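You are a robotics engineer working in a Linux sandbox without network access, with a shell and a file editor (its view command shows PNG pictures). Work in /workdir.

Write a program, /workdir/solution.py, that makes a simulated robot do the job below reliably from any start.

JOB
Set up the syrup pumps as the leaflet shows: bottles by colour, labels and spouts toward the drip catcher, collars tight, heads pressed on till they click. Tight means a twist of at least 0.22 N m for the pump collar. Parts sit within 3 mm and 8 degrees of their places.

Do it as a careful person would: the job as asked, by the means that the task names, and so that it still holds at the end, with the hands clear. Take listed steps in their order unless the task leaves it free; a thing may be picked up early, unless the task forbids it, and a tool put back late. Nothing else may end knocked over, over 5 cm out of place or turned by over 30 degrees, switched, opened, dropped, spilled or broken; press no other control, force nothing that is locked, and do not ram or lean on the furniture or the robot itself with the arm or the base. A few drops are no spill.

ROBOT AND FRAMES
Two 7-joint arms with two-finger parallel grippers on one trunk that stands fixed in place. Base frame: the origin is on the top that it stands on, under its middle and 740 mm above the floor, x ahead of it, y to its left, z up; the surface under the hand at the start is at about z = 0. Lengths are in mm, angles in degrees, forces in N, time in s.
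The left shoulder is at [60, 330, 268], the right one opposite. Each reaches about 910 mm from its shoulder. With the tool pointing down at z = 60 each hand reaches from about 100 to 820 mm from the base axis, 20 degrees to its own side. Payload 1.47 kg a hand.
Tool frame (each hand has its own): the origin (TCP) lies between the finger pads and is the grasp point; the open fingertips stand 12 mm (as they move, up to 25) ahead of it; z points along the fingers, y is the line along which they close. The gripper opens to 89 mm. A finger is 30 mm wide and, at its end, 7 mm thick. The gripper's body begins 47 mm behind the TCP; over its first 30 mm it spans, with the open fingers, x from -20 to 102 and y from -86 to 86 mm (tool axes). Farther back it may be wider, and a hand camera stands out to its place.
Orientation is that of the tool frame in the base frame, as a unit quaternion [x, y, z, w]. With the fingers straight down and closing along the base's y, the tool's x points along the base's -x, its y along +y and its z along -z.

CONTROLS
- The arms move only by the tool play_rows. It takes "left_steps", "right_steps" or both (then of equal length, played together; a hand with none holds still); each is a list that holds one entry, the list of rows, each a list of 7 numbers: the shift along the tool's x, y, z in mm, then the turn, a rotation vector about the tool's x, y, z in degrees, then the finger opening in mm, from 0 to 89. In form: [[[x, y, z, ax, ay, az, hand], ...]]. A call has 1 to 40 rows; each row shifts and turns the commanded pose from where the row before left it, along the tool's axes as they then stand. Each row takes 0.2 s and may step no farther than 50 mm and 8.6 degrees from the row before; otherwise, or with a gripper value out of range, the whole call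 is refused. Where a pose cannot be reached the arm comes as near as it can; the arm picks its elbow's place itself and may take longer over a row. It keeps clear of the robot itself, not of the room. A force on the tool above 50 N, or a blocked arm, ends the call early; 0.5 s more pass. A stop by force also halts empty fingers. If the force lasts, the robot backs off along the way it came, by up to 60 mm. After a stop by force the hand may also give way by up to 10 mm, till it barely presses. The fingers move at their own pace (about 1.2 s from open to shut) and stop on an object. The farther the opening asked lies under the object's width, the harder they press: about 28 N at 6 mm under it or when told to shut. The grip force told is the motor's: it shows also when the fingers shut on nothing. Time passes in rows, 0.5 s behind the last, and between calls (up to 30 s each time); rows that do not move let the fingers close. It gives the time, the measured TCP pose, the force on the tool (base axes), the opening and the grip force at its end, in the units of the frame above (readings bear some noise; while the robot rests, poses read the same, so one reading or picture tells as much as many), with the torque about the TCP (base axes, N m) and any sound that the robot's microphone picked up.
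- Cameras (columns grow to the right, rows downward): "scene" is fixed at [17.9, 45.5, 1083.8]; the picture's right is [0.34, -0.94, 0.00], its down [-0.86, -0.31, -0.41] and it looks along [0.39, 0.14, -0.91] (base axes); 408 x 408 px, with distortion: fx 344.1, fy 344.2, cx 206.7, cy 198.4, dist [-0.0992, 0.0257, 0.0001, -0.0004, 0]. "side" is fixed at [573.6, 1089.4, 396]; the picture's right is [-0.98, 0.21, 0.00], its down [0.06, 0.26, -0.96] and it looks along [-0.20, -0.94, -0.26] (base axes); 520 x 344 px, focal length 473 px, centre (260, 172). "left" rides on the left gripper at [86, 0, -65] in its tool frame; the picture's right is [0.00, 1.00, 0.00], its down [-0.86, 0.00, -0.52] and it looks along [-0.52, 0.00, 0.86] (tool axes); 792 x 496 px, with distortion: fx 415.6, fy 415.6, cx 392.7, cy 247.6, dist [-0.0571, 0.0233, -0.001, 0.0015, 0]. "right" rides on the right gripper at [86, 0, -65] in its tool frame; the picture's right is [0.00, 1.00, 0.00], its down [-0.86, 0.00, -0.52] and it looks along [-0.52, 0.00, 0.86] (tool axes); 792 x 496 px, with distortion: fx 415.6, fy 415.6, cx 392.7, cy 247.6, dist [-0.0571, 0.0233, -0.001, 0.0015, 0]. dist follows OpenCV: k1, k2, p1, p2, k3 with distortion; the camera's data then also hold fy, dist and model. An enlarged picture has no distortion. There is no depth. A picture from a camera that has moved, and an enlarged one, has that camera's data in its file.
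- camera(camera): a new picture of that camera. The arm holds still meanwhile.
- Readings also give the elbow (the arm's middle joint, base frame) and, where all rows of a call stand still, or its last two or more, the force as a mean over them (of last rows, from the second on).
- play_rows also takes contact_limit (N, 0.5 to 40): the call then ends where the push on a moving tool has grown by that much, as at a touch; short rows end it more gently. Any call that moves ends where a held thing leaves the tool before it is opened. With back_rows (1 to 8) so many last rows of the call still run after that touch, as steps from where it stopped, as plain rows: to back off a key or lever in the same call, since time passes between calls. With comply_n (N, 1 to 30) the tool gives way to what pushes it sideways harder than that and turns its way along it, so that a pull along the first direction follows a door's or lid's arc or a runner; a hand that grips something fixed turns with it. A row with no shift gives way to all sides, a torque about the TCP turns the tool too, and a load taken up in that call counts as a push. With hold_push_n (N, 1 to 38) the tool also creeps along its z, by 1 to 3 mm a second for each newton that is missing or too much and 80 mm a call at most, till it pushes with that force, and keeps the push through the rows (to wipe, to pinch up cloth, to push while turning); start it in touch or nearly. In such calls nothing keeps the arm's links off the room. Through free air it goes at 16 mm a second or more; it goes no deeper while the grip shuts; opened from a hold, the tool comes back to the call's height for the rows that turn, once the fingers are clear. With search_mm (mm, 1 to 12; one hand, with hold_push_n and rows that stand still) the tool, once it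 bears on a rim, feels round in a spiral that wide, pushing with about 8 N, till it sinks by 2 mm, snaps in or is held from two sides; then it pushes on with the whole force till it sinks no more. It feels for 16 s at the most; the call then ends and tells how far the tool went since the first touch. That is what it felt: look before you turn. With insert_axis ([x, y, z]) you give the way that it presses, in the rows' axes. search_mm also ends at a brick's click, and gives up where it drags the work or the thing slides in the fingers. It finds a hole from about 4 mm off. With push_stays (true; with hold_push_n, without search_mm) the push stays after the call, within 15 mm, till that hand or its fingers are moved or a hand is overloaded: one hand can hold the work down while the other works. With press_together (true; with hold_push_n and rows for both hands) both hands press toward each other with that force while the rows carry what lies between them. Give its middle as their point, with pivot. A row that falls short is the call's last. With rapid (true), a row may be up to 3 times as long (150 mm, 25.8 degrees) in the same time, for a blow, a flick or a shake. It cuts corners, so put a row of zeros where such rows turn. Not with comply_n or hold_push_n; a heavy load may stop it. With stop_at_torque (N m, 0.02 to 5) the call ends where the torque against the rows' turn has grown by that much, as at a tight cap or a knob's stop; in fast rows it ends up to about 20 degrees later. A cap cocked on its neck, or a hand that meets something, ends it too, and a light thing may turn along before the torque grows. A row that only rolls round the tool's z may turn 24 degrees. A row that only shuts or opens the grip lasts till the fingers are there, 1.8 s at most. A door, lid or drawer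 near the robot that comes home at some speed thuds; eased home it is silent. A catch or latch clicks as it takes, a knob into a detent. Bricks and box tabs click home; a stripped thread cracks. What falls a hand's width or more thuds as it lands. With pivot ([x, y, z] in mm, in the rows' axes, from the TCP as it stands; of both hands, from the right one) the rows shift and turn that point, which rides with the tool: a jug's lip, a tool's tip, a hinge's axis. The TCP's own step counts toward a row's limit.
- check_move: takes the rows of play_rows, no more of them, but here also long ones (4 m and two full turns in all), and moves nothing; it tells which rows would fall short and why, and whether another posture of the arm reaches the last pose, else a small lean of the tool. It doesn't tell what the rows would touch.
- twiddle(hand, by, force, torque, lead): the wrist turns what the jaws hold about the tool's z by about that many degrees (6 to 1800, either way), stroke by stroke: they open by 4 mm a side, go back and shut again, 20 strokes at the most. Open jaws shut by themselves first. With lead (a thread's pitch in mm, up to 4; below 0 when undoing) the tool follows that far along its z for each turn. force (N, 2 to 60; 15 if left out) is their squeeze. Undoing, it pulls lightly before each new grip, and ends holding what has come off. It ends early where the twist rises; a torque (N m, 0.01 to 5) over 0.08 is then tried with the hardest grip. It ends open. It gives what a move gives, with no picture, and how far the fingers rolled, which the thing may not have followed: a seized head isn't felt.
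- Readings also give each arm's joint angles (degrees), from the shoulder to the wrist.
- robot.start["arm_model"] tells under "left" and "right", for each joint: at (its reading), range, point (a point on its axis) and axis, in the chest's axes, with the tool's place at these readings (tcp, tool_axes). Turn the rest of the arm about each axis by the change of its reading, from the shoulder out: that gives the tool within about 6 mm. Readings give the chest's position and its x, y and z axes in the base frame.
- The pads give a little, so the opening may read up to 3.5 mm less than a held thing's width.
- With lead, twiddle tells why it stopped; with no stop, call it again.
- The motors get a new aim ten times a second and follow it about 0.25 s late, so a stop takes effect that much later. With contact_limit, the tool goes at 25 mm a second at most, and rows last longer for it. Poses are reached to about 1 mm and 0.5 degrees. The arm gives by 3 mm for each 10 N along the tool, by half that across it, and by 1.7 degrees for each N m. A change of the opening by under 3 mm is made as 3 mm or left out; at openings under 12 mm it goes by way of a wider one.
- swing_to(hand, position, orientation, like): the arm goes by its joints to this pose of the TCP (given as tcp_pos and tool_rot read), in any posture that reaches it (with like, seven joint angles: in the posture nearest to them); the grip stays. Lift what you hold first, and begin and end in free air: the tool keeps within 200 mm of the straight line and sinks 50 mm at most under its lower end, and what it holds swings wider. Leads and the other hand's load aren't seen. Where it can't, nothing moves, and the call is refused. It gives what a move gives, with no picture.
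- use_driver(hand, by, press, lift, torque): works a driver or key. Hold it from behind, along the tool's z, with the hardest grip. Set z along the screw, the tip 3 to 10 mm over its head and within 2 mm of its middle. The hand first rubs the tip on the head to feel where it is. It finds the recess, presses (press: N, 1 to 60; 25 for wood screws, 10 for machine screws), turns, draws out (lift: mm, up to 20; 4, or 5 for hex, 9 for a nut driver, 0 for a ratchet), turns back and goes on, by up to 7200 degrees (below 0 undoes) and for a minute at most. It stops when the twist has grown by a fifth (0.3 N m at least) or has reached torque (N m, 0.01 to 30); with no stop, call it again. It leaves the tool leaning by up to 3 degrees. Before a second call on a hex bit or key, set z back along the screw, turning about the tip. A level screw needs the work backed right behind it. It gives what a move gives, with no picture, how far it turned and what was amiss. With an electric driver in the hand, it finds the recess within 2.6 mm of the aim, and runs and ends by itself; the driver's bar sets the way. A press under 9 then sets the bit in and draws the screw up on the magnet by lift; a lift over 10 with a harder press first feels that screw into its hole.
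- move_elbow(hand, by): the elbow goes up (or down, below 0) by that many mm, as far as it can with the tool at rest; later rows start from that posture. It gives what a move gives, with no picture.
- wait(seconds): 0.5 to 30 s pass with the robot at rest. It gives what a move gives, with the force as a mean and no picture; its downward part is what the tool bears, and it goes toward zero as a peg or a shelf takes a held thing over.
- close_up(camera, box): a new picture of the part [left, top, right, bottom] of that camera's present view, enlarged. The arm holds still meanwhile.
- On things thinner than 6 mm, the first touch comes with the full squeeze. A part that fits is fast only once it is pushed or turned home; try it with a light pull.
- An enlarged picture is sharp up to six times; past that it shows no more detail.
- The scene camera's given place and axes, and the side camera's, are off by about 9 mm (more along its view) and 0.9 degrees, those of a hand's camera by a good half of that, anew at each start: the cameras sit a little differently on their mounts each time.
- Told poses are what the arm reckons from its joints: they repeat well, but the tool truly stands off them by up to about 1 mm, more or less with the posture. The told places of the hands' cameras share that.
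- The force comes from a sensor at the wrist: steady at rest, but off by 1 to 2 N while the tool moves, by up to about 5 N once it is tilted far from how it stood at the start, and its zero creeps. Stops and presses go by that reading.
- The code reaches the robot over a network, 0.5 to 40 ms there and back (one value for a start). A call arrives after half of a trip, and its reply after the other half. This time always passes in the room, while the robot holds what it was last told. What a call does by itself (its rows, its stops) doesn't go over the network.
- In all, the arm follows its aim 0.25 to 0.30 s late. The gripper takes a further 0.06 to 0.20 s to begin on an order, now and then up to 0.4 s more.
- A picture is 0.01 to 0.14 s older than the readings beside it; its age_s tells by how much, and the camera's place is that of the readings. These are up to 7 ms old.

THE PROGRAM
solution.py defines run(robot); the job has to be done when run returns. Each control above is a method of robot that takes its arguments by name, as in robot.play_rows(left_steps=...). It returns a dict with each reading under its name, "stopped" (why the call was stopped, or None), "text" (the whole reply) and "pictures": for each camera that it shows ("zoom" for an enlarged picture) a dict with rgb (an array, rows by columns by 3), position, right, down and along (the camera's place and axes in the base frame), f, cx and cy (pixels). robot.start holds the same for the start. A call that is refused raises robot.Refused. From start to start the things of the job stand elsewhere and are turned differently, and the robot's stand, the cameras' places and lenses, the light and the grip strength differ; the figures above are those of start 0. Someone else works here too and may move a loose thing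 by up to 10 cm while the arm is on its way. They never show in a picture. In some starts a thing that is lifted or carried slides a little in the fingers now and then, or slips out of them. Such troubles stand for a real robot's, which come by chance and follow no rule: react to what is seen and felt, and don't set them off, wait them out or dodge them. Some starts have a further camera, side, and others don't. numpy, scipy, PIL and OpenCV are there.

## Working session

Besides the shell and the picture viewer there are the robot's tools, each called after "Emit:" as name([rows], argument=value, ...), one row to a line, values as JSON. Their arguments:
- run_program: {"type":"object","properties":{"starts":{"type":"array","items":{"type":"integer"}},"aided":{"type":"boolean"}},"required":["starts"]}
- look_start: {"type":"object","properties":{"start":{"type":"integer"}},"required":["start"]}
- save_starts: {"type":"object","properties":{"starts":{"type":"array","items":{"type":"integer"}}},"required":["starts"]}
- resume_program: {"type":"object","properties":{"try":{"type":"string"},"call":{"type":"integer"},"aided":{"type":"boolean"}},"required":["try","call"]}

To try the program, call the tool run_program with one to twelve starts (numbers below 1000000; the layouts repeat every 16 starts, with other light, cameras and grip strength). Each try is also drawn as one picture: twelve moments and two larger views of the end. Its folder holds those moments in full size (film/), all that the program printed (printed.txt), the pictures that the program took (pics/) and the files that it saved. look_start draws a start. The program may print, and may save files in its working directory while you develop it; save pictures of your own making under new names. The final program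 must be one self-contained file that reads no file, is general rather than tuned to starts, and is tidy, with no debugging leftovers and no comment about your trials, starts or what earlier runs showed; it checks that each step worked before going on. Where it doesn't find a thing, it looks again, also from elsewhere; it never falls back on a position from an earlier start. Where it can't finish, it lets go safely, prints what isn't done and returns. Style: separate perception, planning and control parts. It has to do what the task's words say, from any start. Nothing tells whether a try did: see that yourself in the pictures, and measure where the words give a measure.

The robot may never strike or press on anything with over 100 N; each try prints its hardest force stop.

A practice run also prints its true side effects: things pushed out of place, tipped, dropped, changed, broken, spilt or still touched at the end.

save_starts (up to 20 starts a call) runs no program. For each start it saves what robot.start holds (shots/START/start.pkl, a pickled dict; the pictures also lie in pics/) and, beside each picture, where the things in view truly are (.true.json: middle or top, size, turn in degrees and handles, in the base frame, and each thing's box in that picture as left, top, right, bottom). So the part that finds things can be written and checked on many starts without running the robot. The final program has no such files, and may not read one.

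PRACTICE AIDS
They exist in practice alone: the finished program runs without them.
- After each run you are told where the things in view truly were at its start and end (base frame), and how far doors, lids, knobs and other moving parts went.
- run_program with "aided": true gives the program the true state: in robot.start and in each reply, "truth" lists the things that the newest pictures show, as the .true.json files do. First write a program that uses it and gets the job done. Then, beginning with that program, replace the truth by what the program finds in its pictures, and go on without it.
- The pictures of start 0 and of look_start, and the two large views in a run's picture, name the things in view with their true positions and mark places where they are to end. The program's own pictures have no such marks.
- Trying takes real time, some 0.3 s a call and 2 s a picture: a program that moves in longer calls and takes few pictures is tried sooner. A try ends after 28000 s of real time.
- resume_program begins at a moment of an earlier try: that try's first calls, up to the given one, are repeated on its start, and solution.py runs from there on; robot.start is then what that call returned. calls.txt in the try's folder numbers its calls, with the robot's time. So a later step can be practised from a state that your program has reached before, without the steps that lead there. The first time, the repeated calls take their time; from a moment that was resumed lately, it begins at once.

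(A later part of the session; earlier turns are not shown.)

```bash
cd /workdir; cat src/f_control.py src/g_job.py
```

```text
# =============================================================================
# Control: one hand with its camera
# =============================================================================

class Setback(Exception):
    """A step did not come off."""


class Hand:
    """Moves one arm. Rows add to the commanded pose, so that pose is kept here as the aim."""

    def __init__(self, robot, side):
        self.robot, self.side, self.mount = robot, side, Mount()
        self._read(robot.start)
        self.aim, self.asked = self.pose, float(np.clip(self.opening, 0, 89))
        self.trail = collections.deque(maxlen=200)      # the poses it last went through
        picture = robot.start["pictures"][side]
        self.camera, self.lens = inverse(self.pose) @ camera_pose(picture), picture

    def _reading(self, name):
        return np.array(self.reply[f"{self.side}_{name}"], float)

    def _read(self, reply):
        self.reply, self.pose = reply, np.eye(4)
        self.pose[:3, :3] = Rotation.from_quat(self._reading("tool_rot")).as_matrix()
        self.pose[:3, 3] = self._reading("tcp_pos")

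    def _order(self, control, **arguments):
        try:
            self._read(control(**arguments))
        except self.robot.Refused as refusal:
            raise Setback(f"the {self.side} arm refused an order") from refusal

    @property
    def opening(self):
        return float(self._reading("opening"))

    @property
    def force(self):
        return self._reading("ft_force")

    def _rows(self, poses, start):
        return [[*map(float, untwist(inverse(first) @ second)), self.asked]
                for first, second in itertools.pairwise([start, *poses])]

    def _play(self, rows, **options):
        self._order(self.robot.play_rows, **{f"{self.side}_steps": [rows]}, **options)
        LOG(self, rows, options)
        return self.reply["stopped"]

    @property
    def fell_short(self):
        return any("out of reach" in key for key in self.reply)

    @property
    def heard(self):
        return str(self.reply.get("heard") or "")

    @property
    def grips(self):
        return self._reading("gripper_force") > 4 and self.opening > 3

    @property
    def contorted(self):
        """Whether the arm has drifted far from the plain posture in which the plans take it to be."""
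        joints = self._reading("joint angles")
        return abs(joints[2]) > 50 or abs(180 + joints[6] * SENSES[self.side] - roll_of(self.side, self.pose)) > 60

    def can_follow(self, *legs):
        """Asks the robot whether the arm gets through these lists of poses, one after the other."""
        for stride in itertools.count(1):
            poses = [pose for leg in legs for pose in leg[(len(leg) - 1) % stride::stride]]
            if len(poses) <= 40:
                break
        try:
            reply = self.robot.check_move(**{f"{self.side}_steps": [self._rows(poses, self.aim)]})
        except self.robot.Refused as refusal:
            NOTE("check refused", refusal)
            return False
        CHECKED(self, reply, poses)
        return "every row is in reach" in reply["text"]

    def follow(self, poses, **options):
        """Goes through the poses, one to a row, and rests. Returns why it was stopped, or None."""
        poses = list(poses) + ([] if options else [poses[-1]])
        for first in range(0, len(poses), 40):
            part = poses[first:first + 40]
            stopped = self._play(self._rows(part, self.aim), **options)
            self.trail += part[:np.argmin([length(untwist(inverse(self.pose) @ pose)) for pose in part]) + 1]
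            if stopped or self.fell_short or "hold_push_n" in options:
                self.aim = self.pose
                return stopped or ("out of reach" if self.fell_short else None)
            self.aim = part[-1]
        if not options and length(self.force) < 8:
            self.aim = self.aim @ twist(*0.3 * untwist(inverse(self.aim) @ self.pose))
        return None

    def go(self, poses):
        """Goes through the poses in free air."""
        if stopped := self.follow(poses):
            raise Setback(f"the {self.side} arm was stopped ({stopped.split(';')[0]})")

    def move(self, goal, pace=ROW_SHIFT):
        self.go(line(self.aim, goal, pace))

    def rise(self, z, pace=15.0):
        """Goes straight up toward the height, as far as the arm gets."""
        if (by := highest(self.side, self.aim, z) - self.aim[2, 3]) > 1:
            self.follow(line(self.aim, raised(self.aim, by), pace))

    def retrace(self, z):
        """Goes back along the way it came till it is at this height."""
        way = [self.aim]
        while self.trail and way[-1][2, 3] < z:
            way += line(way[-1], self.trail.pop(), 20.0)
        if len(way) > 1:
            self.go(way[1:])

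    def feel(self, goal, limit, pace=4.0):
        """Goes straight toward the goal till the push has grown by the limit; tells whether it did."""
        stopped = self.follow(line(self.aim, goal, pace), contact_limit=limit)
        if stopped and "force" not in stopped:
            raise Setback(f"the {self.side} arm was stopped ({stopped.split(';')[0]})")
        return bool(stopped)

    def press(self, force, rows, shift=(0.0, 0.0), **options):
        """Pushes straight down with the force, and meanwhile shifts by so much in the level."""
        poses = [twist(*np.multiply(shift, min(1.0, (row + 1) / max(rows - 2, 1)))) @ self.aim for row in range(rows)]
        self.follow(poses, hold_push_n=force, insert_axis=(-UP @ self.aim[:3, :3]).tolist(), **options)

    def screw(self, by, torque, lead):
        """Turns what lies between the fingers, stroke by stroke. Returns how far, and why it stopped."""
        self._order(self.robot.twiddle, hand=self.side, by=by, force=15, torque=torque, lead=lead)
        LOG(self, [], {})
        self.aim, self.asked = self.pose, self.opening
        return abs(self.reply.get("fingers rolled", 0.0)), self.reply["stopped"] or ""

    def swing(self, goal):
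        """Goes by the joints to the goal, into a plain posture with the elbow up."""
        first = -heading(wrist_of(self.side, goal)) * SENSES[self.side]
        last = (roll_of(self.side, goal) - 180) * SENSES[self.side]
        self._order(self.robot.swing_to, hand=self.side, position=goal[:3, 3].tolist(),
                    orientation=Rotation.from_matrix(goal[:3, :3]).as_quat().tolist(),
                    like=[first, 0.0, 0.0, 100.0, 0.0, 90.0, last])
        LOG(self, [], {"swing": 1})
        self.trail.clear()
        self.aim = self.pose

    def set_fingers(self, opening):
        self.asked = float(np.clip(opening, 0, 89))
        self._play([[0.0] * 6 + [self.asked]])

    def view_from(self, tool):
        """What the camera would take in with the tool at this pose; the picture itself is not new."""
        view = View(self.lens, self.mount, [Thing("fingers", Shape(finger_solids(self.opening)), tool)])
        view.told = tool @ self.camera
        return view

    def fingers_in(self, views):
        """The mean of whole views, posed in the tool's frame: the fingers stand out in it, and all else fades."""
        view = View({**self.lens, "rgb": np.mean([view.rgb for view in views], axis=0)}, self.mount)
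        view.told = self.camera
        return view

    def look(self, points=None, margin=12.0):
        """A new picture, enlarged around the points if they are given."""
        size = np.array(self.lens["rgb"].shape[1::-1])
        if points is None:
            picture = self.robot.camera(camera=self.side)["pictures"][self.side]
        else:
            view = self.view_from(self.pose)
            pixels = view.project(points)
            spare = margin * view.focal[0] / length(view.eye - points, axis=1).min()
            low, high = np.clip(pixels.min(0) - spare, 0, size - 40), np.clip(pixels.max(0) + spare, 40, size)
            low, high = np.minimum(low, high - 40), np.maximum(high, low + 40)
            picture = self.robot.close_up(camera=self.side, box=[*map(int, low), *map(int, high)])["pictures"]["zoom"]
        KEEP(self, picture)
        self.pose = camera_pose(picture) @ inverse(self.camera)
        return View(picture, self.mount, self.view_from(self.pose).in_the_way)


# =============================================================================
# Control: looking, taking and carrying
# =============================================================================

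ABOVE_ALL, PLAINLY_NEW = 350.0, 0.25


class Worker:
    """One arm at work among the things on the bench, while the other stays out of its way."""

    def __init__(self, robot):
        self.hand, self.idle = Hand(robot, "left"), Hand(robot, "right")
        self.bench = Bench()
        self.plan = None        # the one that is being carried out
        self.load = None        # the part in the fingers, posed in the tool's frame

    @property
    def carried(self):
        return self.load.at(self.hand.pose @ self.load.pose)

    def obstacles(self, *without, side=None):
        return self.bench.things(*without) + robot_in_the_way(side or self.hand.side)

    def try_routes(self, hand, goal):
        """Goes to the goal by a clear route that the arm can follow; tells whether there was one."""
        for poses in itertools.islice(routes(hand.side, hand.aim, goal, hand.asked, self.obstacles(), self.load), 5):
            if hand.can_follow(poses):
                hand.go(poses)
                return True
        NOTE("no route", goal[:3, 3])
        return False

    def straighten(self):
        """Brings the arm back into its plain posture, in free air."""
        hand = self.hand
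        goal = home(hand.side, np.clip(roll_of(hand.side, hand.aim), 60, 300))
        if not self.try_routes(hand, goal):
            hand.rise(goal[2, 3])
        if hand.pose[2, 3] > ABOVE_ALL - 10:
            hand.swing(goal)

    def reach(self, goal):
        """Goes to the goal, if need be in another posture; tells whether the arm got there."""
        if self.try_routes(self.hand, goal):
            return True
        if not self.hand.contorted:
            return False
        self.straighten()
        return self.try_routes(self.hand, goal)

    def travel(self, goal):
        if not self.reach(goal):
            raise Setback(f"the {self.hand.side} arm has no clear way")

    def park(self):
        self.hand.asked = 20.0
        for goal in PARKING[self.hand.side]:
            self.travel(goal)
        self.hand, self.idle = self.idle, self.hand

    def make_room(self):
        """Lifts both hands above all things, and takes the right arm out of the way."""
        for hand in (self.hand, self.idle):
            hand.rise(ABOVE_ALL)
        self.hand, self.idle = self.idle, self.hand
        self.park()

    def use(self, side):
        """Makes this arm the one at work."""
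        if side != self.hand.side:
            self.travel(home(self.hand.side))
            self.park()
            for goal in [*PARKING[side][-2::-1], home(side)]:
                self.travel(goal)
        if self.hand.contorted:
            self.straighten()

    def look_at(self, points, azimuth, distance, lean=0.0, margin=15.0):
        """Goes to where the camera sees the points, and returns that view; None if it gets to no such place."""
        hand = self.hand
        hand.asked = 89.0
        for tool in itertools.islice(vantages(hand.side, hand.camera, points, azimuth, distance, lean,
                                              self.obstacles()), 3):
            if self.reach(tool):
                return hand.look(points, margin)
        return None

    def calibrate(self, fingers):
        """Looks at the caddy from all sides to learn how the camera sits; returns the views."""
        mount, caddy = self.hand.mount, self.bench.caddy
        inward = heading(SHOULDERS[self.hand.side] - caddy.middle)
        top = mapped(caddy.pose, lattice((-130, 0, 130), (-72, 0, 72), [CADDY_TOP + 1]))
        views = [self.look_at(top, inward + turn, distance, lean, 30.0) for turn, distance, lean
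                 in ((125, 400, 0), (65, 300, -20), (0, 430, 10), (0, 260, 0), (-65, 420, -20), (-125, 300, 0))]
        views, before = [view for view in views if view], mount.error
        match = calibrate(mount, views, caddy, 4.0, self.bench.things(caddy), fingers)
        NOTE("calibrated", mount.error, match, len(views))
        if not match.good(0.72):
            mount.error = before
            raise Setback("the caddy does not show clearly")
        self.bench.move_station(upright(*match.pose[:2, 3], 0, yaw_of(match.pose)))
        return views

    def read_tags(self, views):
        """Which colour goes into which pocket; where the tags do not show, the leaflet's order stands."""
        caddy, others = self.bench.caddy, self.bench.things(self.bench.caddy)
        view = self.look_at(mapped(caddy.pose, np.vstack(TAGS) - (0, 1, 0)), yaw_of(caddy.pose) + 90, 280)
        self.bench.colours = pocket_colours(caddy, [view] if view else views, others) or LEAFLET_COLOURS

    def look_at_side(self, bottle, turn):
        """A view of the side that faces -y after this turn of the bottle's frame; the view also corrects that frame."""
        side = bottle.pose @ twist(about_z=turn)
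        patches = mapped(side, LABEL_PATCHES.reshape(-1, 3) - (0, 1, 0))
        if view := self.look_at(patches, yaw_of(side) + 90, 230, margin=60.0):
            if (match := self.sight(bottle, (4, 4, 0, 0, 0, 3), view)).good():
                bottle.pose = match.pose
        return view

    def read_label(self, bottle, views=()):
        """Looks at the bottle's sides, as far as the camera gets at them, till it is clear which bears the label."""
        if len(bottle.label_turns) > 1:
            narrow_label(bottle, views, self.bench.things(bottle))
        for turn in FACES:
            if turn in bottle.label_turns and len(bottle.label_turns) > 1 and (view := self.look_at_side(bottle, turn)):
                narrow_label(bottle, [view], self.bench.things(bottle))

    def close_views(self, feet, size):
        """Views from three sides of what rests over the feet and reaches so far from its middle."""
        centre = feet.mean(0) + UP * min(size / 2, 30)
        inward, extent = heading(SHOULDERS["left"] - centre), np.ptp(feet[:, :2], axis=0).max() / 2 + size
        views = (self.look_at(centre[None], inward + turn, 230 + size, margin=max(extent, 55.0)) for turn in (-95, 0, 95))
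        return [view for view in views if view]

    def examine(self, feet, sure, views):
        """Looks closely at a place, if a part is missing. Where the camera can't get near, these views have to do."""
        bench = self.bench
        if bench.missing():
            close = self.close_views(feet, max(PARTS[name].radius for name in bench.missing()))
            far = best_views(views, Thing("spot", COLLAR, upright(*feet.mean(0))), bench.things(), 3)
            bench.examine(feet, sure, close if len(close) > 1 else close + far)

    def seek(self, views, near):
        """Looks wherever a missing part may have come to rest, the likely places first."""
        bench = self.bench
        novelties = bench.novelties(views) if bench.missing() else []
        NOTE("novelties", [(feet.mean(0), clearness) for feet, clearness in novelties])
        for feet, clearness in novelties:
            if clearness > PLAINLY_NEW:
                self.examine(feet, True, views)
        bench.find_standing(views)
        for feet in bench.hiding_places(near) + [feet for feet, clearness in novelties if clearness <= PLAINLY_NEW]:
            self.examine(feet, False, views)

    def look_over_table(self):
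        """Yields ever more views of the table: one round of them, then another from elsewhere."""
        views = []
        self.use("left")
        for poses in SURVEYS:
            self.hand.asked = 89.0
            views += [self.hand.look() for tool in poses if self.reach(tool)]
            if views:
                yield views

    def sort_stock(self, views):
        """Reads the bottles' colours and labels, and notes which parts are in their slots."""
        self.bench.name_bottles(views)
        for bottle in [part for part in self.bench.loose if part.name == "bottle" and part.standing]:
            self.read_label(bottle, views)
        self.bench.note_seated()

    def first_survey(self):
        """Finds all things, and how the camera sits."""
        for views in self.look_over_table():
            self.bench = bench = Bench()
            if bench.find_caddy(views):
                bench.find_fixtures(views)
                bench.find_standing(views)
                if not bench.missing():
                    break
        if not self.bench.caddy:
            raise Setback("the caddy does not show")
        self.read_tags(views + self.calibrate(self.hand.fingers_in(views)))
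        bench.remember(views)
        self.sort_stock(views)

    def survey_again(self, near):
        """Finds what has moved or fallen, beginning near where something went wrong."""
        bench, found = self.bench, False
        for views in self.look_over_table():
            if found := bench.find_station(views):
                bench.check_loose(views)
                bench.find_fixtures(views)
                self.seek(views, near)
                if not bench.missing():
                    break
        if not found:
            raise Setback("the caddy does not show")
        self.sort_stock(views)

    def sight(self, thing, spread, view=None, within=()):
        """The thing's match from where the hand is, near its expected pose. Within are the things that make it up."""
        view = view or self.hand.look(thing.points, 6 + max(spread[:3]))
        match = locate(thing, [view], spread, self.bench.things(thing, *within) + ([self.carried] if self.load else []))
        NOTE("sight", thing.name, match, untwist(inverse(thing.pose) @ match.pose))
        return match

    def has_hold(self):
        return self.hand.grips and abs(self.hand.opening - self.plan.hold.width) < 4

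    def check_load(self, view=None):
        """Makes sure that the part is still in the fingers, and finds how it sits there."""
        hand, name = self.hand, self.load.name
        if not self.has_hold():
            raise Setback(f"the {name} is not in the fingers")
        if not hand.mount.known:
            return
        view = view or hand.look(self.carried.points, 10)
        pinch = hand.pose @ twist(z=fingertips_ahead(hand.opening) - 6)
        match = fit(self.carried, [view], (2, 0, 0, 0, 0, 0), (0, 0.5, 0.3, 0.3, 0.7, 0.3), axes=pinch)
        NOTE("in hand", name, match, untwist(inverse(pinch) @ match.pose @ inverse(self.carried.pose) @ pinch), TRUE(name, self.carried.middle))
        for sunk in (3, 13, 23):
            if match.good(0.9 if sunk < 10 else 0.7):
                break
            slid = fit(self.carried.at(raised(self.carried.pose, -sunk)), [view], (4, 0, 6, 0, 6, 0),
                       (0, 0.5, 0, 0.5, 0, 0.5), axes=pinch)
            NOTE("slid" if slid.share > match.share + 0.1 else "no slide", name, slid, untwist(inverse(pinch) @ slid.pose @ inverse(self.carried.pose) @ pinch))
            match = slid if slid.share > match.share + 0.1 else match
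        if not match.good(0.35, 10):
            raise Setback(f"the {name} does not sit in the fingers as it should")
        self.load.pose = inverse(hand.pose) @ match.pose

    def take(self, plan):
        """Goes to the plan's part, looks where exactly it is, grips it and lifts it."""
        self.plan, hand, part, hold = plan, self.hand, plan.part, plan.hold
        hand.asked = hold.width + hold.spare
        self.travel(backed_off(part, plan.grasp, APPROACH))
        if hand.mount.known:
            match = self.sight(part, (4.2, 4.2, 0, 0, 0, 0 if part.standing and hold.alike == ANY_TURN else 4))
            if not match.good(0.5):
                raise Setback(f"the {part.name} is not where it was")
            part.pose = match.pose
        hand.move(backed_off(part, plan.grasp, 55))
        if hand.feel(plan.grasp, 6) and length(hand.pose[:3, 3] - plan.grasp[:3, 3]) > 2.5:
            raise Setback(f"the fingers met something beside the {part.name}")
        hand.set_fingers(hold.width - hold.squeeze)
        if not self.has_hold():
            hand.set_fingers(hold.width + hold.spare)
            raise Setback(f"the fingers did not close on the {part.name}")
        self.load = part.at(inverse(hand.pose) @ part.pose)
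        self.load.pose[1, 3] -= mapped(self.load.pose, UP * hold.height)[1]
        self.bench.loose.remove(part)
        hand.move(drawn_out(part, hold, hand.aim), 15)
        self.check_load()

    def holding_at(self, pose):
        """The tool's pose that brings the load to this pose."""
        return pose @ inverse(self.load.pose)

    def let_go(self, place):
        """Opens the fingers a little and draws the hand back. Returns the part, now loose at the place."""
        hand, part = self.hand, self.load.at(place)
        hand.set_fingers(self.plan.hold.width + (5 if part.name == "catcher" else 10))
        self.load = None
        self.bench.loose.append(part)
        hand.move(backed_off(part, hand.aim, RETREAT), 12)
        return part

    def set_down(self, place):
        """Lowers the load toward the place till it touches, and leaves it there. Returns the part."""
        if not self.hand.feel(self.holding_at(raised(place, 6)), 4):
            self.hand.feel(self.holding_at(raised(place, -4)), 4)
        return self.let_go(place)

    def put_back(self):
        plan = self.plan
        if apart(self.carried.pose, plan.place) < 20:
            self.hand.rise(plan.release[2, 3] + plan.hold.hover)
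        self.travel(drawn_out(plan.part, plan.hold, self.holding_at(plan.part.pose)))
        self.set_down(plan.part.pose)

    def put_down_here(self):
        self.set_down(raised(self.carried.pose, -lowest(self.carried)))

    def back_off(self):
        """After a setback: gets rid of what the hand still holds, and lifts it clear."""
        for way_out in (self.put_back, self.put_down_here):
            with contextlib.suppress(Setback):
                if self.load and self.hand.grips:
                    way_out()
        self.load = None
        self.bench.forget_near(self.hand.pose)
        with contextlib.suppress(Setback):
            self.hand.rise(max(self.hand.aim[2, 3] + 130, 260))
            self.hand.retrace(200.0)
```

```bash
cd /workdir; cat src/h_steps.py
```

```text
# =============================================================================
# The job
# =============================================================================

THREAD_PITCH, COLLAR_TORQUE = 3.0, 0.3
PLAIN_COST, DETOUR_COSTS, DEAD_END_COST, MISHAP_COST = 24.0, {"left": 8.0, "right": 45.0}, 250.0, 8.0
MOST_EFFORTS = 7
# Shifts and turns against the catcher's seat, each with the pace at which it is gone to.
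CATCHER_WAY = (((-2, 1.5, 18, 8, 1.2), 10), ((-2, 1.5, 8.3, 8, 1.2), 2), ((0.7, 0, 8.3, 8, 1.2), 1),
               ((0.5, 0, 5.5, 8, 0), 1), ((0.3, -1, 5, 8, 0), 1))


class Job(Worker):
    """The leaflet's steps."""

    def __init__(self, robot):
        super().__init__(robot)
        self.fastened = set()       # slots
        self.mishaps = []           # the tool's poses at which something went wrong

    # ---- Choosing what to move, and how

    def direct_plans(self, part, pocket):
        bench = self.bench
        passed = [bench.caddy] if part.name == "catcher" else bench.stack(pocket)
        return plans(picks("left", part, self.obstacles(side="left")), bench.place_of(part.name, pocket), pocket,
                     self.obstacles(*passed, side="left"))

    def onward_cost(self, part, pocket):
        """The cost of the next move of a part that waits at an open place: to its slot, or onto its foot."""
        if goes_straight_in(part):
            found = self.direct_plans(part, pocket)
        else:
            others = self.obstacles(side="left")
            found = plans(picks("left", part, others), upright(*part.middle[:2]), None, others)
        return found[0].cost if found else DEAD_END_COST

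    def detours(self, part, pocket, rests):
        """Ways to move a part to an open place and rest it there, costed together with its next move."""
        self.bench.loose.remove(part)
        others = self.obstacles()
        places = [spot @ turn @ rest for spot in spare_places(part, others) for rest in rests
                  for turn in (turns(0) if part.at(rest).standing and hold_for(part).alike == ANY_TURN else turns(*FACES))]
        places = [place for place in places if gap(part.at(place), others, 12.0) >= 12]
        onward, found = [self.onward_cost(part.at(place), pocket) for place in places], []
        self.bench.loose.append(part)
        for side, extra in DETOUR_COSTS.items():
            others = self.obstacles(side=side)
            taken = picks(side, part, others, () if part.at(rests[0]).standing else SHIFTING_HOLDS.get(part.name, ()))
            for index in np.argsort(onward)[:3 if part.standing else 6]:
                if onward[index] < DEAD_END_COST or not part.standing:
                    found += [replace(plan, cost=0.5 * plan.cost + onward[index] + extra)
                              for plan in plans(taken, places[index], None, others)[:8]]
        return found

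    def options(self, parts, pocket):
        """Yields lists of plans for these parts: first the plain ways, then those with more steps."""
        direct = [plan for part in parts if goes_straight_in(part) and part.label_turns == (0,)
                  for plan in self.direct_plans(part, pocket)[:24]]
        yield [plan for plan in direct if plan.cost < PLAIN_COST]
        yield ([plan for plan in direct if plan.cost >= PLAIN_COST]
               + [plan for part in parts if part.name != "body" and (part.standing or not goes_straight_in(part))
                  for plan in self.detours(part, pocket, [np.eye(4)])])
        yield [plan for part in parts if not part.standing for plan in self.detours(part, pocket, lying_rests(part))]

    def first_possible(self, found):
        """The cheapest of the plans that its arm can carry out; that arm is then at work."""
        def cost(plan):
            return plan.cost + MISHAP_COST * sum(apart(mishap, tool) < 40 and np.allclose(mishap[:3, :3], tool[:3, :3], atol=0.3)
                                                 for mishap in self.mishaps for tool in (plan.grasp, plan.release))

        for plan in sorted(found, key=cost)[:60]:
            self.use(plan.side)
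            if (legs := way_of(plan, self.hand.aim, self.obstacles())) and self.hand.can_follow(*legs):
                NOTE("plan", plan.part, plan.side, HELD(plan), plan.pocket, plan.cost)
                return plan
            NOTE("not possible", plan.part, plan.side, HELD(plan), plan.cost, bool(legs))
        return None

    def choose(self, name):
        """The best way to fill a slot with a part of this kind, or else to move one to a better place.

        A part that blocks a slot comes first, then one that has fallen.
        """
        bench = self.bench
        parts = [part for part in bench.loose if part.name == name]
        parts = [part for part in parts if bench.pocket_under(part) is not None][:1] or parts
        for standing, pocket in itertools.product((False, True), bench.open_pockets(name)):
            fitting = [part for part in parts if part.standing == standing and part.colour in ("", bench.colours[pocket])]
            for found in self.options(fitting, pocket):
                if plan := self.first_possible(found):
                    return plan
        raise Setback(f"no {name} is to be seen within reach")

    # ---- Putting a part into its slot

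    def aim(self):
        """From one picture of the load and of what it goes onto, the place as the arm must take it.

        All that lies under the place is found as a whole; then, if it shows well, the part that takes the load.
        """
        plan, bench = self.plan, self.bench
        if plan.part.name in ("catcher", "bottle"):
            under, mate = [bench.caddy, *bench.placed.values()], bench.caddy
            spot, margin = mapped(plan.place, self.load.shape.points * (1, 1, 0)), 60
        else:
            under, mate = bench.stack(plan.pocket), bench.stack(plan.pocket)[:2][-1]
            spot, margin = np.vstack([part.points[part.points[:, 2] > 100] for part in under]), 12
        view, whole = self.hand.look(np.vstack([self.carried.points, spot]), margin), joined("station", under)
        self.check_load(view)
        if not (match := self.sight(whole, (3, 3, 0, 0, 0, 1.5), view, under)).good(0.4):
            raise Setback("the caddy is not where it was")
        change = match.pose @ inverse(whole.pose)
        if (match := self.sight(mate.at(change @ mate.pose), (1, 1, 0, 0, 0, 0), view, [mate])).good(0.65, 35):
            change = match.pose @ inverse(mate.pose)
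        return change @ plan.place

    def lower(self, place, limit, deeper=3.0):
        """Lowers the load onto the place till it touches; returns how far above it that was."""
        self.hand.feel(self.holding_at(raised(place, -deeper)), limit, 3.0)
        NOTE("lowered", untwist(inverse(place) @ self.carried.pose), self.hand.force)
        return self.carried.pose[2, 3] - place[2, 3]

    def put_catcher(self, place):
        """The tray's back wall leaves no room for a finger, so the catcher goes in tilted, a corner first."""
        flip = twist(about_z=180 * round(yaw_of(inverse(self.bench.caddy.pose) @ place) / 180))
        for step, pace in CATCHER_WAY:
            self.hand.move(self.holding_at(place @ flip @ twist(*step) @ flip), pace)
        return True

    def put_bottle(self, place):
        self.hand.move(self.holding_at(raised(place, 29)), 6)
        if (above := self.lower(place, 4)) > 12:
            self.hand.press(8, 12, search_mm=3)
            above = self.lower(place, 4)
        return above < 4

    def put_body(self, place):
        self.hand.move(self.holding_at(raised(place, 118)), 6)
        return self.lower(place, 3) < 3

    def put_collar(self, place):
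        self.hand.move(self.holding_at(raised(place, 68)), 6)
        return self.lower(raised(place, UNFASTENED["collar"]), 3, 1.0) < 6.5

    def put_spring(self, place):
        self.hand.move(self.holding_at(raised(place, 49)), 6)
        return self.lower(place, 3) < 4

    def put_head(self, place):
        self.hand.move(self.holding_at(raised(place, 24)), 6)
        if self.lower(place, 3) > 16.5:
            self.hand.press(8, 12, search_mm=3)
            NOTE("searched", untwist(inverse(place) @ self.carried.pose), self.hand.force, self.hand.reply["text"][:300])
        self.hand.press(13, 10)
        NOTE("pressed", untwist(inverse(place) @ self.carried.pose), self.hand.force)
        return self.carried.pose[2, 3] < place[2, 3] + UNFASTENED["head"] + 5

    def put_in(self):
        """Puts the load into the slot under it and lets go. Returns the part."""
        name = self.load.name
        put = {"catcher": self.put_catcher, "bottle": self.put_bottle, "body": self.put_body,
               "collar": self.put_collar, "spring": self.put_spring, "head": self.put_head}[name]
        for _ in range(3):
            if put(place := self.aim()):
                return self.let_go(raised(place, UNFASTENED.get(name, 0.0)))
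            self.hand.move(self.holding_at(raised(place, self.plan.hold.hover)), 10)
        raise Setback(f"the {name} does not go in")

    def see_seated(self, part):
        """Looks how a part sits that was left in the caddy; it counts as placed only if it sits right."""
        match = self.sight(part, (2, 2, 6, 0, 0, 0 if HOLDS[part.name].alike == ANY_TURN else 3))
        NOTE("placed", part.name, TRUE(part.name, part.pose[:, 3]))
        if not match.good(0.45):
            raise Setback(f"the {part.name} is not on its seat")
        part.pose = match.pose
        if part.name == "bottle" and (view := self.look_at_side(part, 0)):
            if shows_label(part.pose, [view], self.bench.things(part)) is False:
                part.label_turns = FACES[1:]
        self.bench.note_seated()

    def nudge(self, catcher):
        """Drags the catcher with the shut fingertips, at the end that is farthest from its place in the tray."""
        place = self.bench.place_of("catcher", 1)
        place = place @ twist(about_z=180 * round(yaw_of(inverse(place) @ catcher.pose) / 180))
        spot, goal = max(((mapped(catcher.pose, end), mapped(place, end)) for end in lattice((-70, 70), [0], [CATCHER_TOP])),
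                         key=lambda pair: length(pair[1][:2] - pair[0][:2]))
        tool = self.stand_over(spot + UP * fingertips_ahead(0), ANY_TURN, 0, 12, [catcher])
        self.hand.set_fingers(0)
        self.hand.feel(raised(tool, -10), 3, 3.0)
        self.hand.press(4, 14, (goal - spot)[:2])
        self.hand.asked = 89.0
        self.hand.move(raised(self.hand.aim, RETREAT), 8)
        catcher.pose = twist(*(goal - spot)) @ catcher.pose
        self.see_seated(catcher)

    def install(self, name):
        """Takes a part to its slot, or to a place from which it gets there better."""
        for part in self.bench.loose:
            if part.name == name == "catcher" and self.bench.pocket_under(part) is not None:
                self.nudge(part)
                return
        plan = self.choose(name)
        self.take(plan)
        self.travel(self.holding_at(raised(plan.place, plan.hold.hover)))
        if plan.pocket is not None:
            self.see_seated(self.put_in())
            return
        self.check_load()
        if (part := self.set_down(plan.place)).standing and part.label_turns != (0,):
            self.use("left")
            self.read_label(part)

    # ---- Fastening

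    def stand_over(self, point, azimuths, stroke, opening, passed):
        """Brings the hand above the point, upright and with room for the stroke; returns its pose at the point."""
        self.use("left")
        hand = self.hand
        hand.asked = opening
        for tool in stances(point, azimuths, stroke, opening, self.obstacles(*passed)):
            there = next(routes(hand.side, hand.aim, raised(tool, 45), opening, self.obstacles()), None)
            if there and hand.can_follow(there, [tool], line(tool, tool @ twist(about_z=-stroke))):
                hand.go(there)
                return tool
        raise Setback("the hand has no room above the caddy")

    def straddle(self, pocket, part, azimuths, stroke):
        """Brings the open fingers down round a placed part."""
        hold = HOLDS[part.name]
        point = part.pose[:3, 3] + UP * (hold.height + 5 + fingertips_ahead(hold.width))
        tool = self.stand_over(point, azimuths, stroke, hold.width + 17, self.bench.stack(pocket))
        if not (match := self.sight(part, (3, 3, 0, 0, 0, 0))).good(0.45):
            raise Setback(f"the {part.name} is not where it was")
        tool[:2, 3] = match.pose[:2, 3]
        if self.hand.feel(tool, 6):
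            raise Setback(f"the fingers met something beside the {part.name}")

    def is_down(self, part):
        """Looks at a placed collar or head, notes its turn and height, and tells whether it is all the way down."""
        seat_z, travel = SEATS_Z[part.name], UNFASTENED[part.name]
        midway = part.at(raised(part.pose, seat_z + travel / 2 - part.pose[2, 3]))
        match = self.sight(midway, (3, 3, travel, 0, 0, 7 if part.name == "head" else 0), within=[part])
        NOTE("fastened", TRUE(part.name, part.pose[:, 3]))
        if not match.good(0.45):
            raise Setback(f"the {part.name} is not where it was")
        down = match.pose[2, 3] < seat_z + 2.5
        part.pose = upright(*part.pose[:2, 3], seat_z if down else match.pose[2, 3], yaw_of(match.pose))
        return down

    def fasten_collar(self, pocket):
        """Screws the collar down till it is tight. One that has jammed on the way is undone again."""
        collar = self.bench.placed["collar", pocket]
        self.straddle(pocket, collar, ANY_TURN, -100)
        hand = self.hand
        for _ in range(4):
            rolled, stopped = hand.screw(1440, COLLAR_TORQUE, THREAD_PITCH)
            if tight := rolled < 25 and "torque asked" in stopped:
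                break
        hand.move(raised(hand.aim, RETREAT), 12)
        if not self.is_down(collar):
            sunk = max(SEATS_Z["collar"] + UNFASTENED["collar"] - collar.pose[2, 3], 0.0)
            self.straddle(pocket, collar, ANY_TURN, 100)
            hand.screw(-360 * sunk / THREAD_PITCH - 180, 1.5 * COLLAR_TORQUE, -THREAD_PITCH)
            hand.set_fingers(HOLDS["collar"].width + 12)
            collar.pose = raised(collar.pose, sunk)
            raise Setback("the collar does not go down")
        if not tight:
            raise Setback("the collar does not come tight")

    def turn_head(self, pocket, within):
        """Turns the head on its stem till the spout points over the catcher."""
        head, hold = self.bench.placed["head", pocket], HOLDS["head"]
        for _ in range(5):
            if abs(astray := wrapped(yaw_of(self.bench.caddy.pose) - yaw_of(head.pose))) < within:
                return
            stroke = np.clip(astray, -95, 95)
            self.straddle(pocket, head, np.add(hold.turns, yaw_of(head.pose)), stroke)
            hand = self.hand
            hand.set_fingers(hold.width - 4)
            before = hand.pose
            hand.follow(line(hand.aim, hand.aim @ twist(about_z=-stroke), turn=4.0), stop_at_torque=0.15)
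            hand.set_fingers(hold.width + 10)
            head.pose = head.pose @ twist(about_z=yaw_of(hand.pose @ inverse(before)))
            hand.move(raised(hand.aim, RETREAT), 12)
            self.is_down(head)
        raise Setback("the spout does not turn toward the catcher")

    def press_home(self, tool):
        """Presses down with the shut fingertips from about this pose, harder step by step, till something clicks."""
        hand = self.hand
        hand.set_fingers(0)
        hand.feel(raised(tool, -6), 4, 3.0)
        for _ in range(24):
            if "snap" in hand.heard or hand.force[2] > 46 or hand.pose[2, 3] < tool[2, 3] - 12:
                break
            astray = tool[:2, 3] - hand.pose[:2, 3]
            hand.follow([twist(*0.7 * astray, -2.5 if hand.force[2] < 20 else -1.3) @ hand.aim])
        hand.move(raised(tool, 8), 4)
        hand.asked = 60.0
        hand.move(raised(tool, 45), 8)

    def fasten_head(self, pocket):
        """Turns the head right and presses it down till it clicks."""
        head = self.bench.placed["head", pocket]
        self.turn_head(pocket, 3.5)
        top = head.pose[:3, 3] + UP * (HEAD.height + fingertips_ahead(0))
        tool = self.stand_over(top, ANY_TURN, 0, 50, self.bench.stack(pocket))
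        if not self.is_down(head):
            self.press_home(tool)
            if not self.is_down(head):
                raise Setback("the head does not click")
        self.turn_head(pocket, 5.5)

    # ---- The order of the work

    def steps_left(self):
        """The steps still to do, in the leaflet's order, each as a verb and a slot."""
        placed = self.bench.placed
        return ([("fasten", slot) for slot in placed if slot[0] in UNFASTENED and slot not in self.fastened]
                + [("put in", slot) for slot in SLOTS if slot not in placed])

    def do(self, verb, slot):
        if verb == "put in":
            self.install(slot[0])
        else:
            (self.fasten_collar if slot[0] == "collar" else self.fasten_head)(slot[1])
            self.fastened.add(slot)

    def work(self, surveyed=False):
        """Goes through the steps. After each setback it takes stock anew; it gives up on a step that keeps failing."""
        efforts = collections.Counter()
        while self.steps_left() and efforts[progress := len(self.bench.placed) + len(self.fastened)] < MOST_EFFORTS:
            efforts[progress] += 1
            try:
                if not self.bench.first_views:
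                    self.first_survey()
                elif not surveyed:
                    self.survey_again(self.mishaps[-1])
                surveyed = True
                CHECKPOINT(self)
                NOTE("step", self.steps_left()[:1])
                for step in self.steps_left()[:1]:
                    self.do(*step)
            except Setback as setback:
                print(f"Setback: {setback}.")
                NOTE("SETBACK", setback)
                self.mishaps.append(self.hand.pose)
                self.back_off()
                surveyed = False


def run(robot):
    job = Job(robot)
    with contextlib.suppress(Setback):
        job.make_room()
    job.work()
    with contextlib.suppress(Setback):
        job.travel(home(job.hand.side))
    left = [f"{verb} the {name}" + ("" if name == "catcher" else f" of pump {pocket + 1}")
            for verb, (name, pocket) in job.steps_left()]
    print("Not done: " + "; ".join(left) if left else "The pumps are set up.")
```

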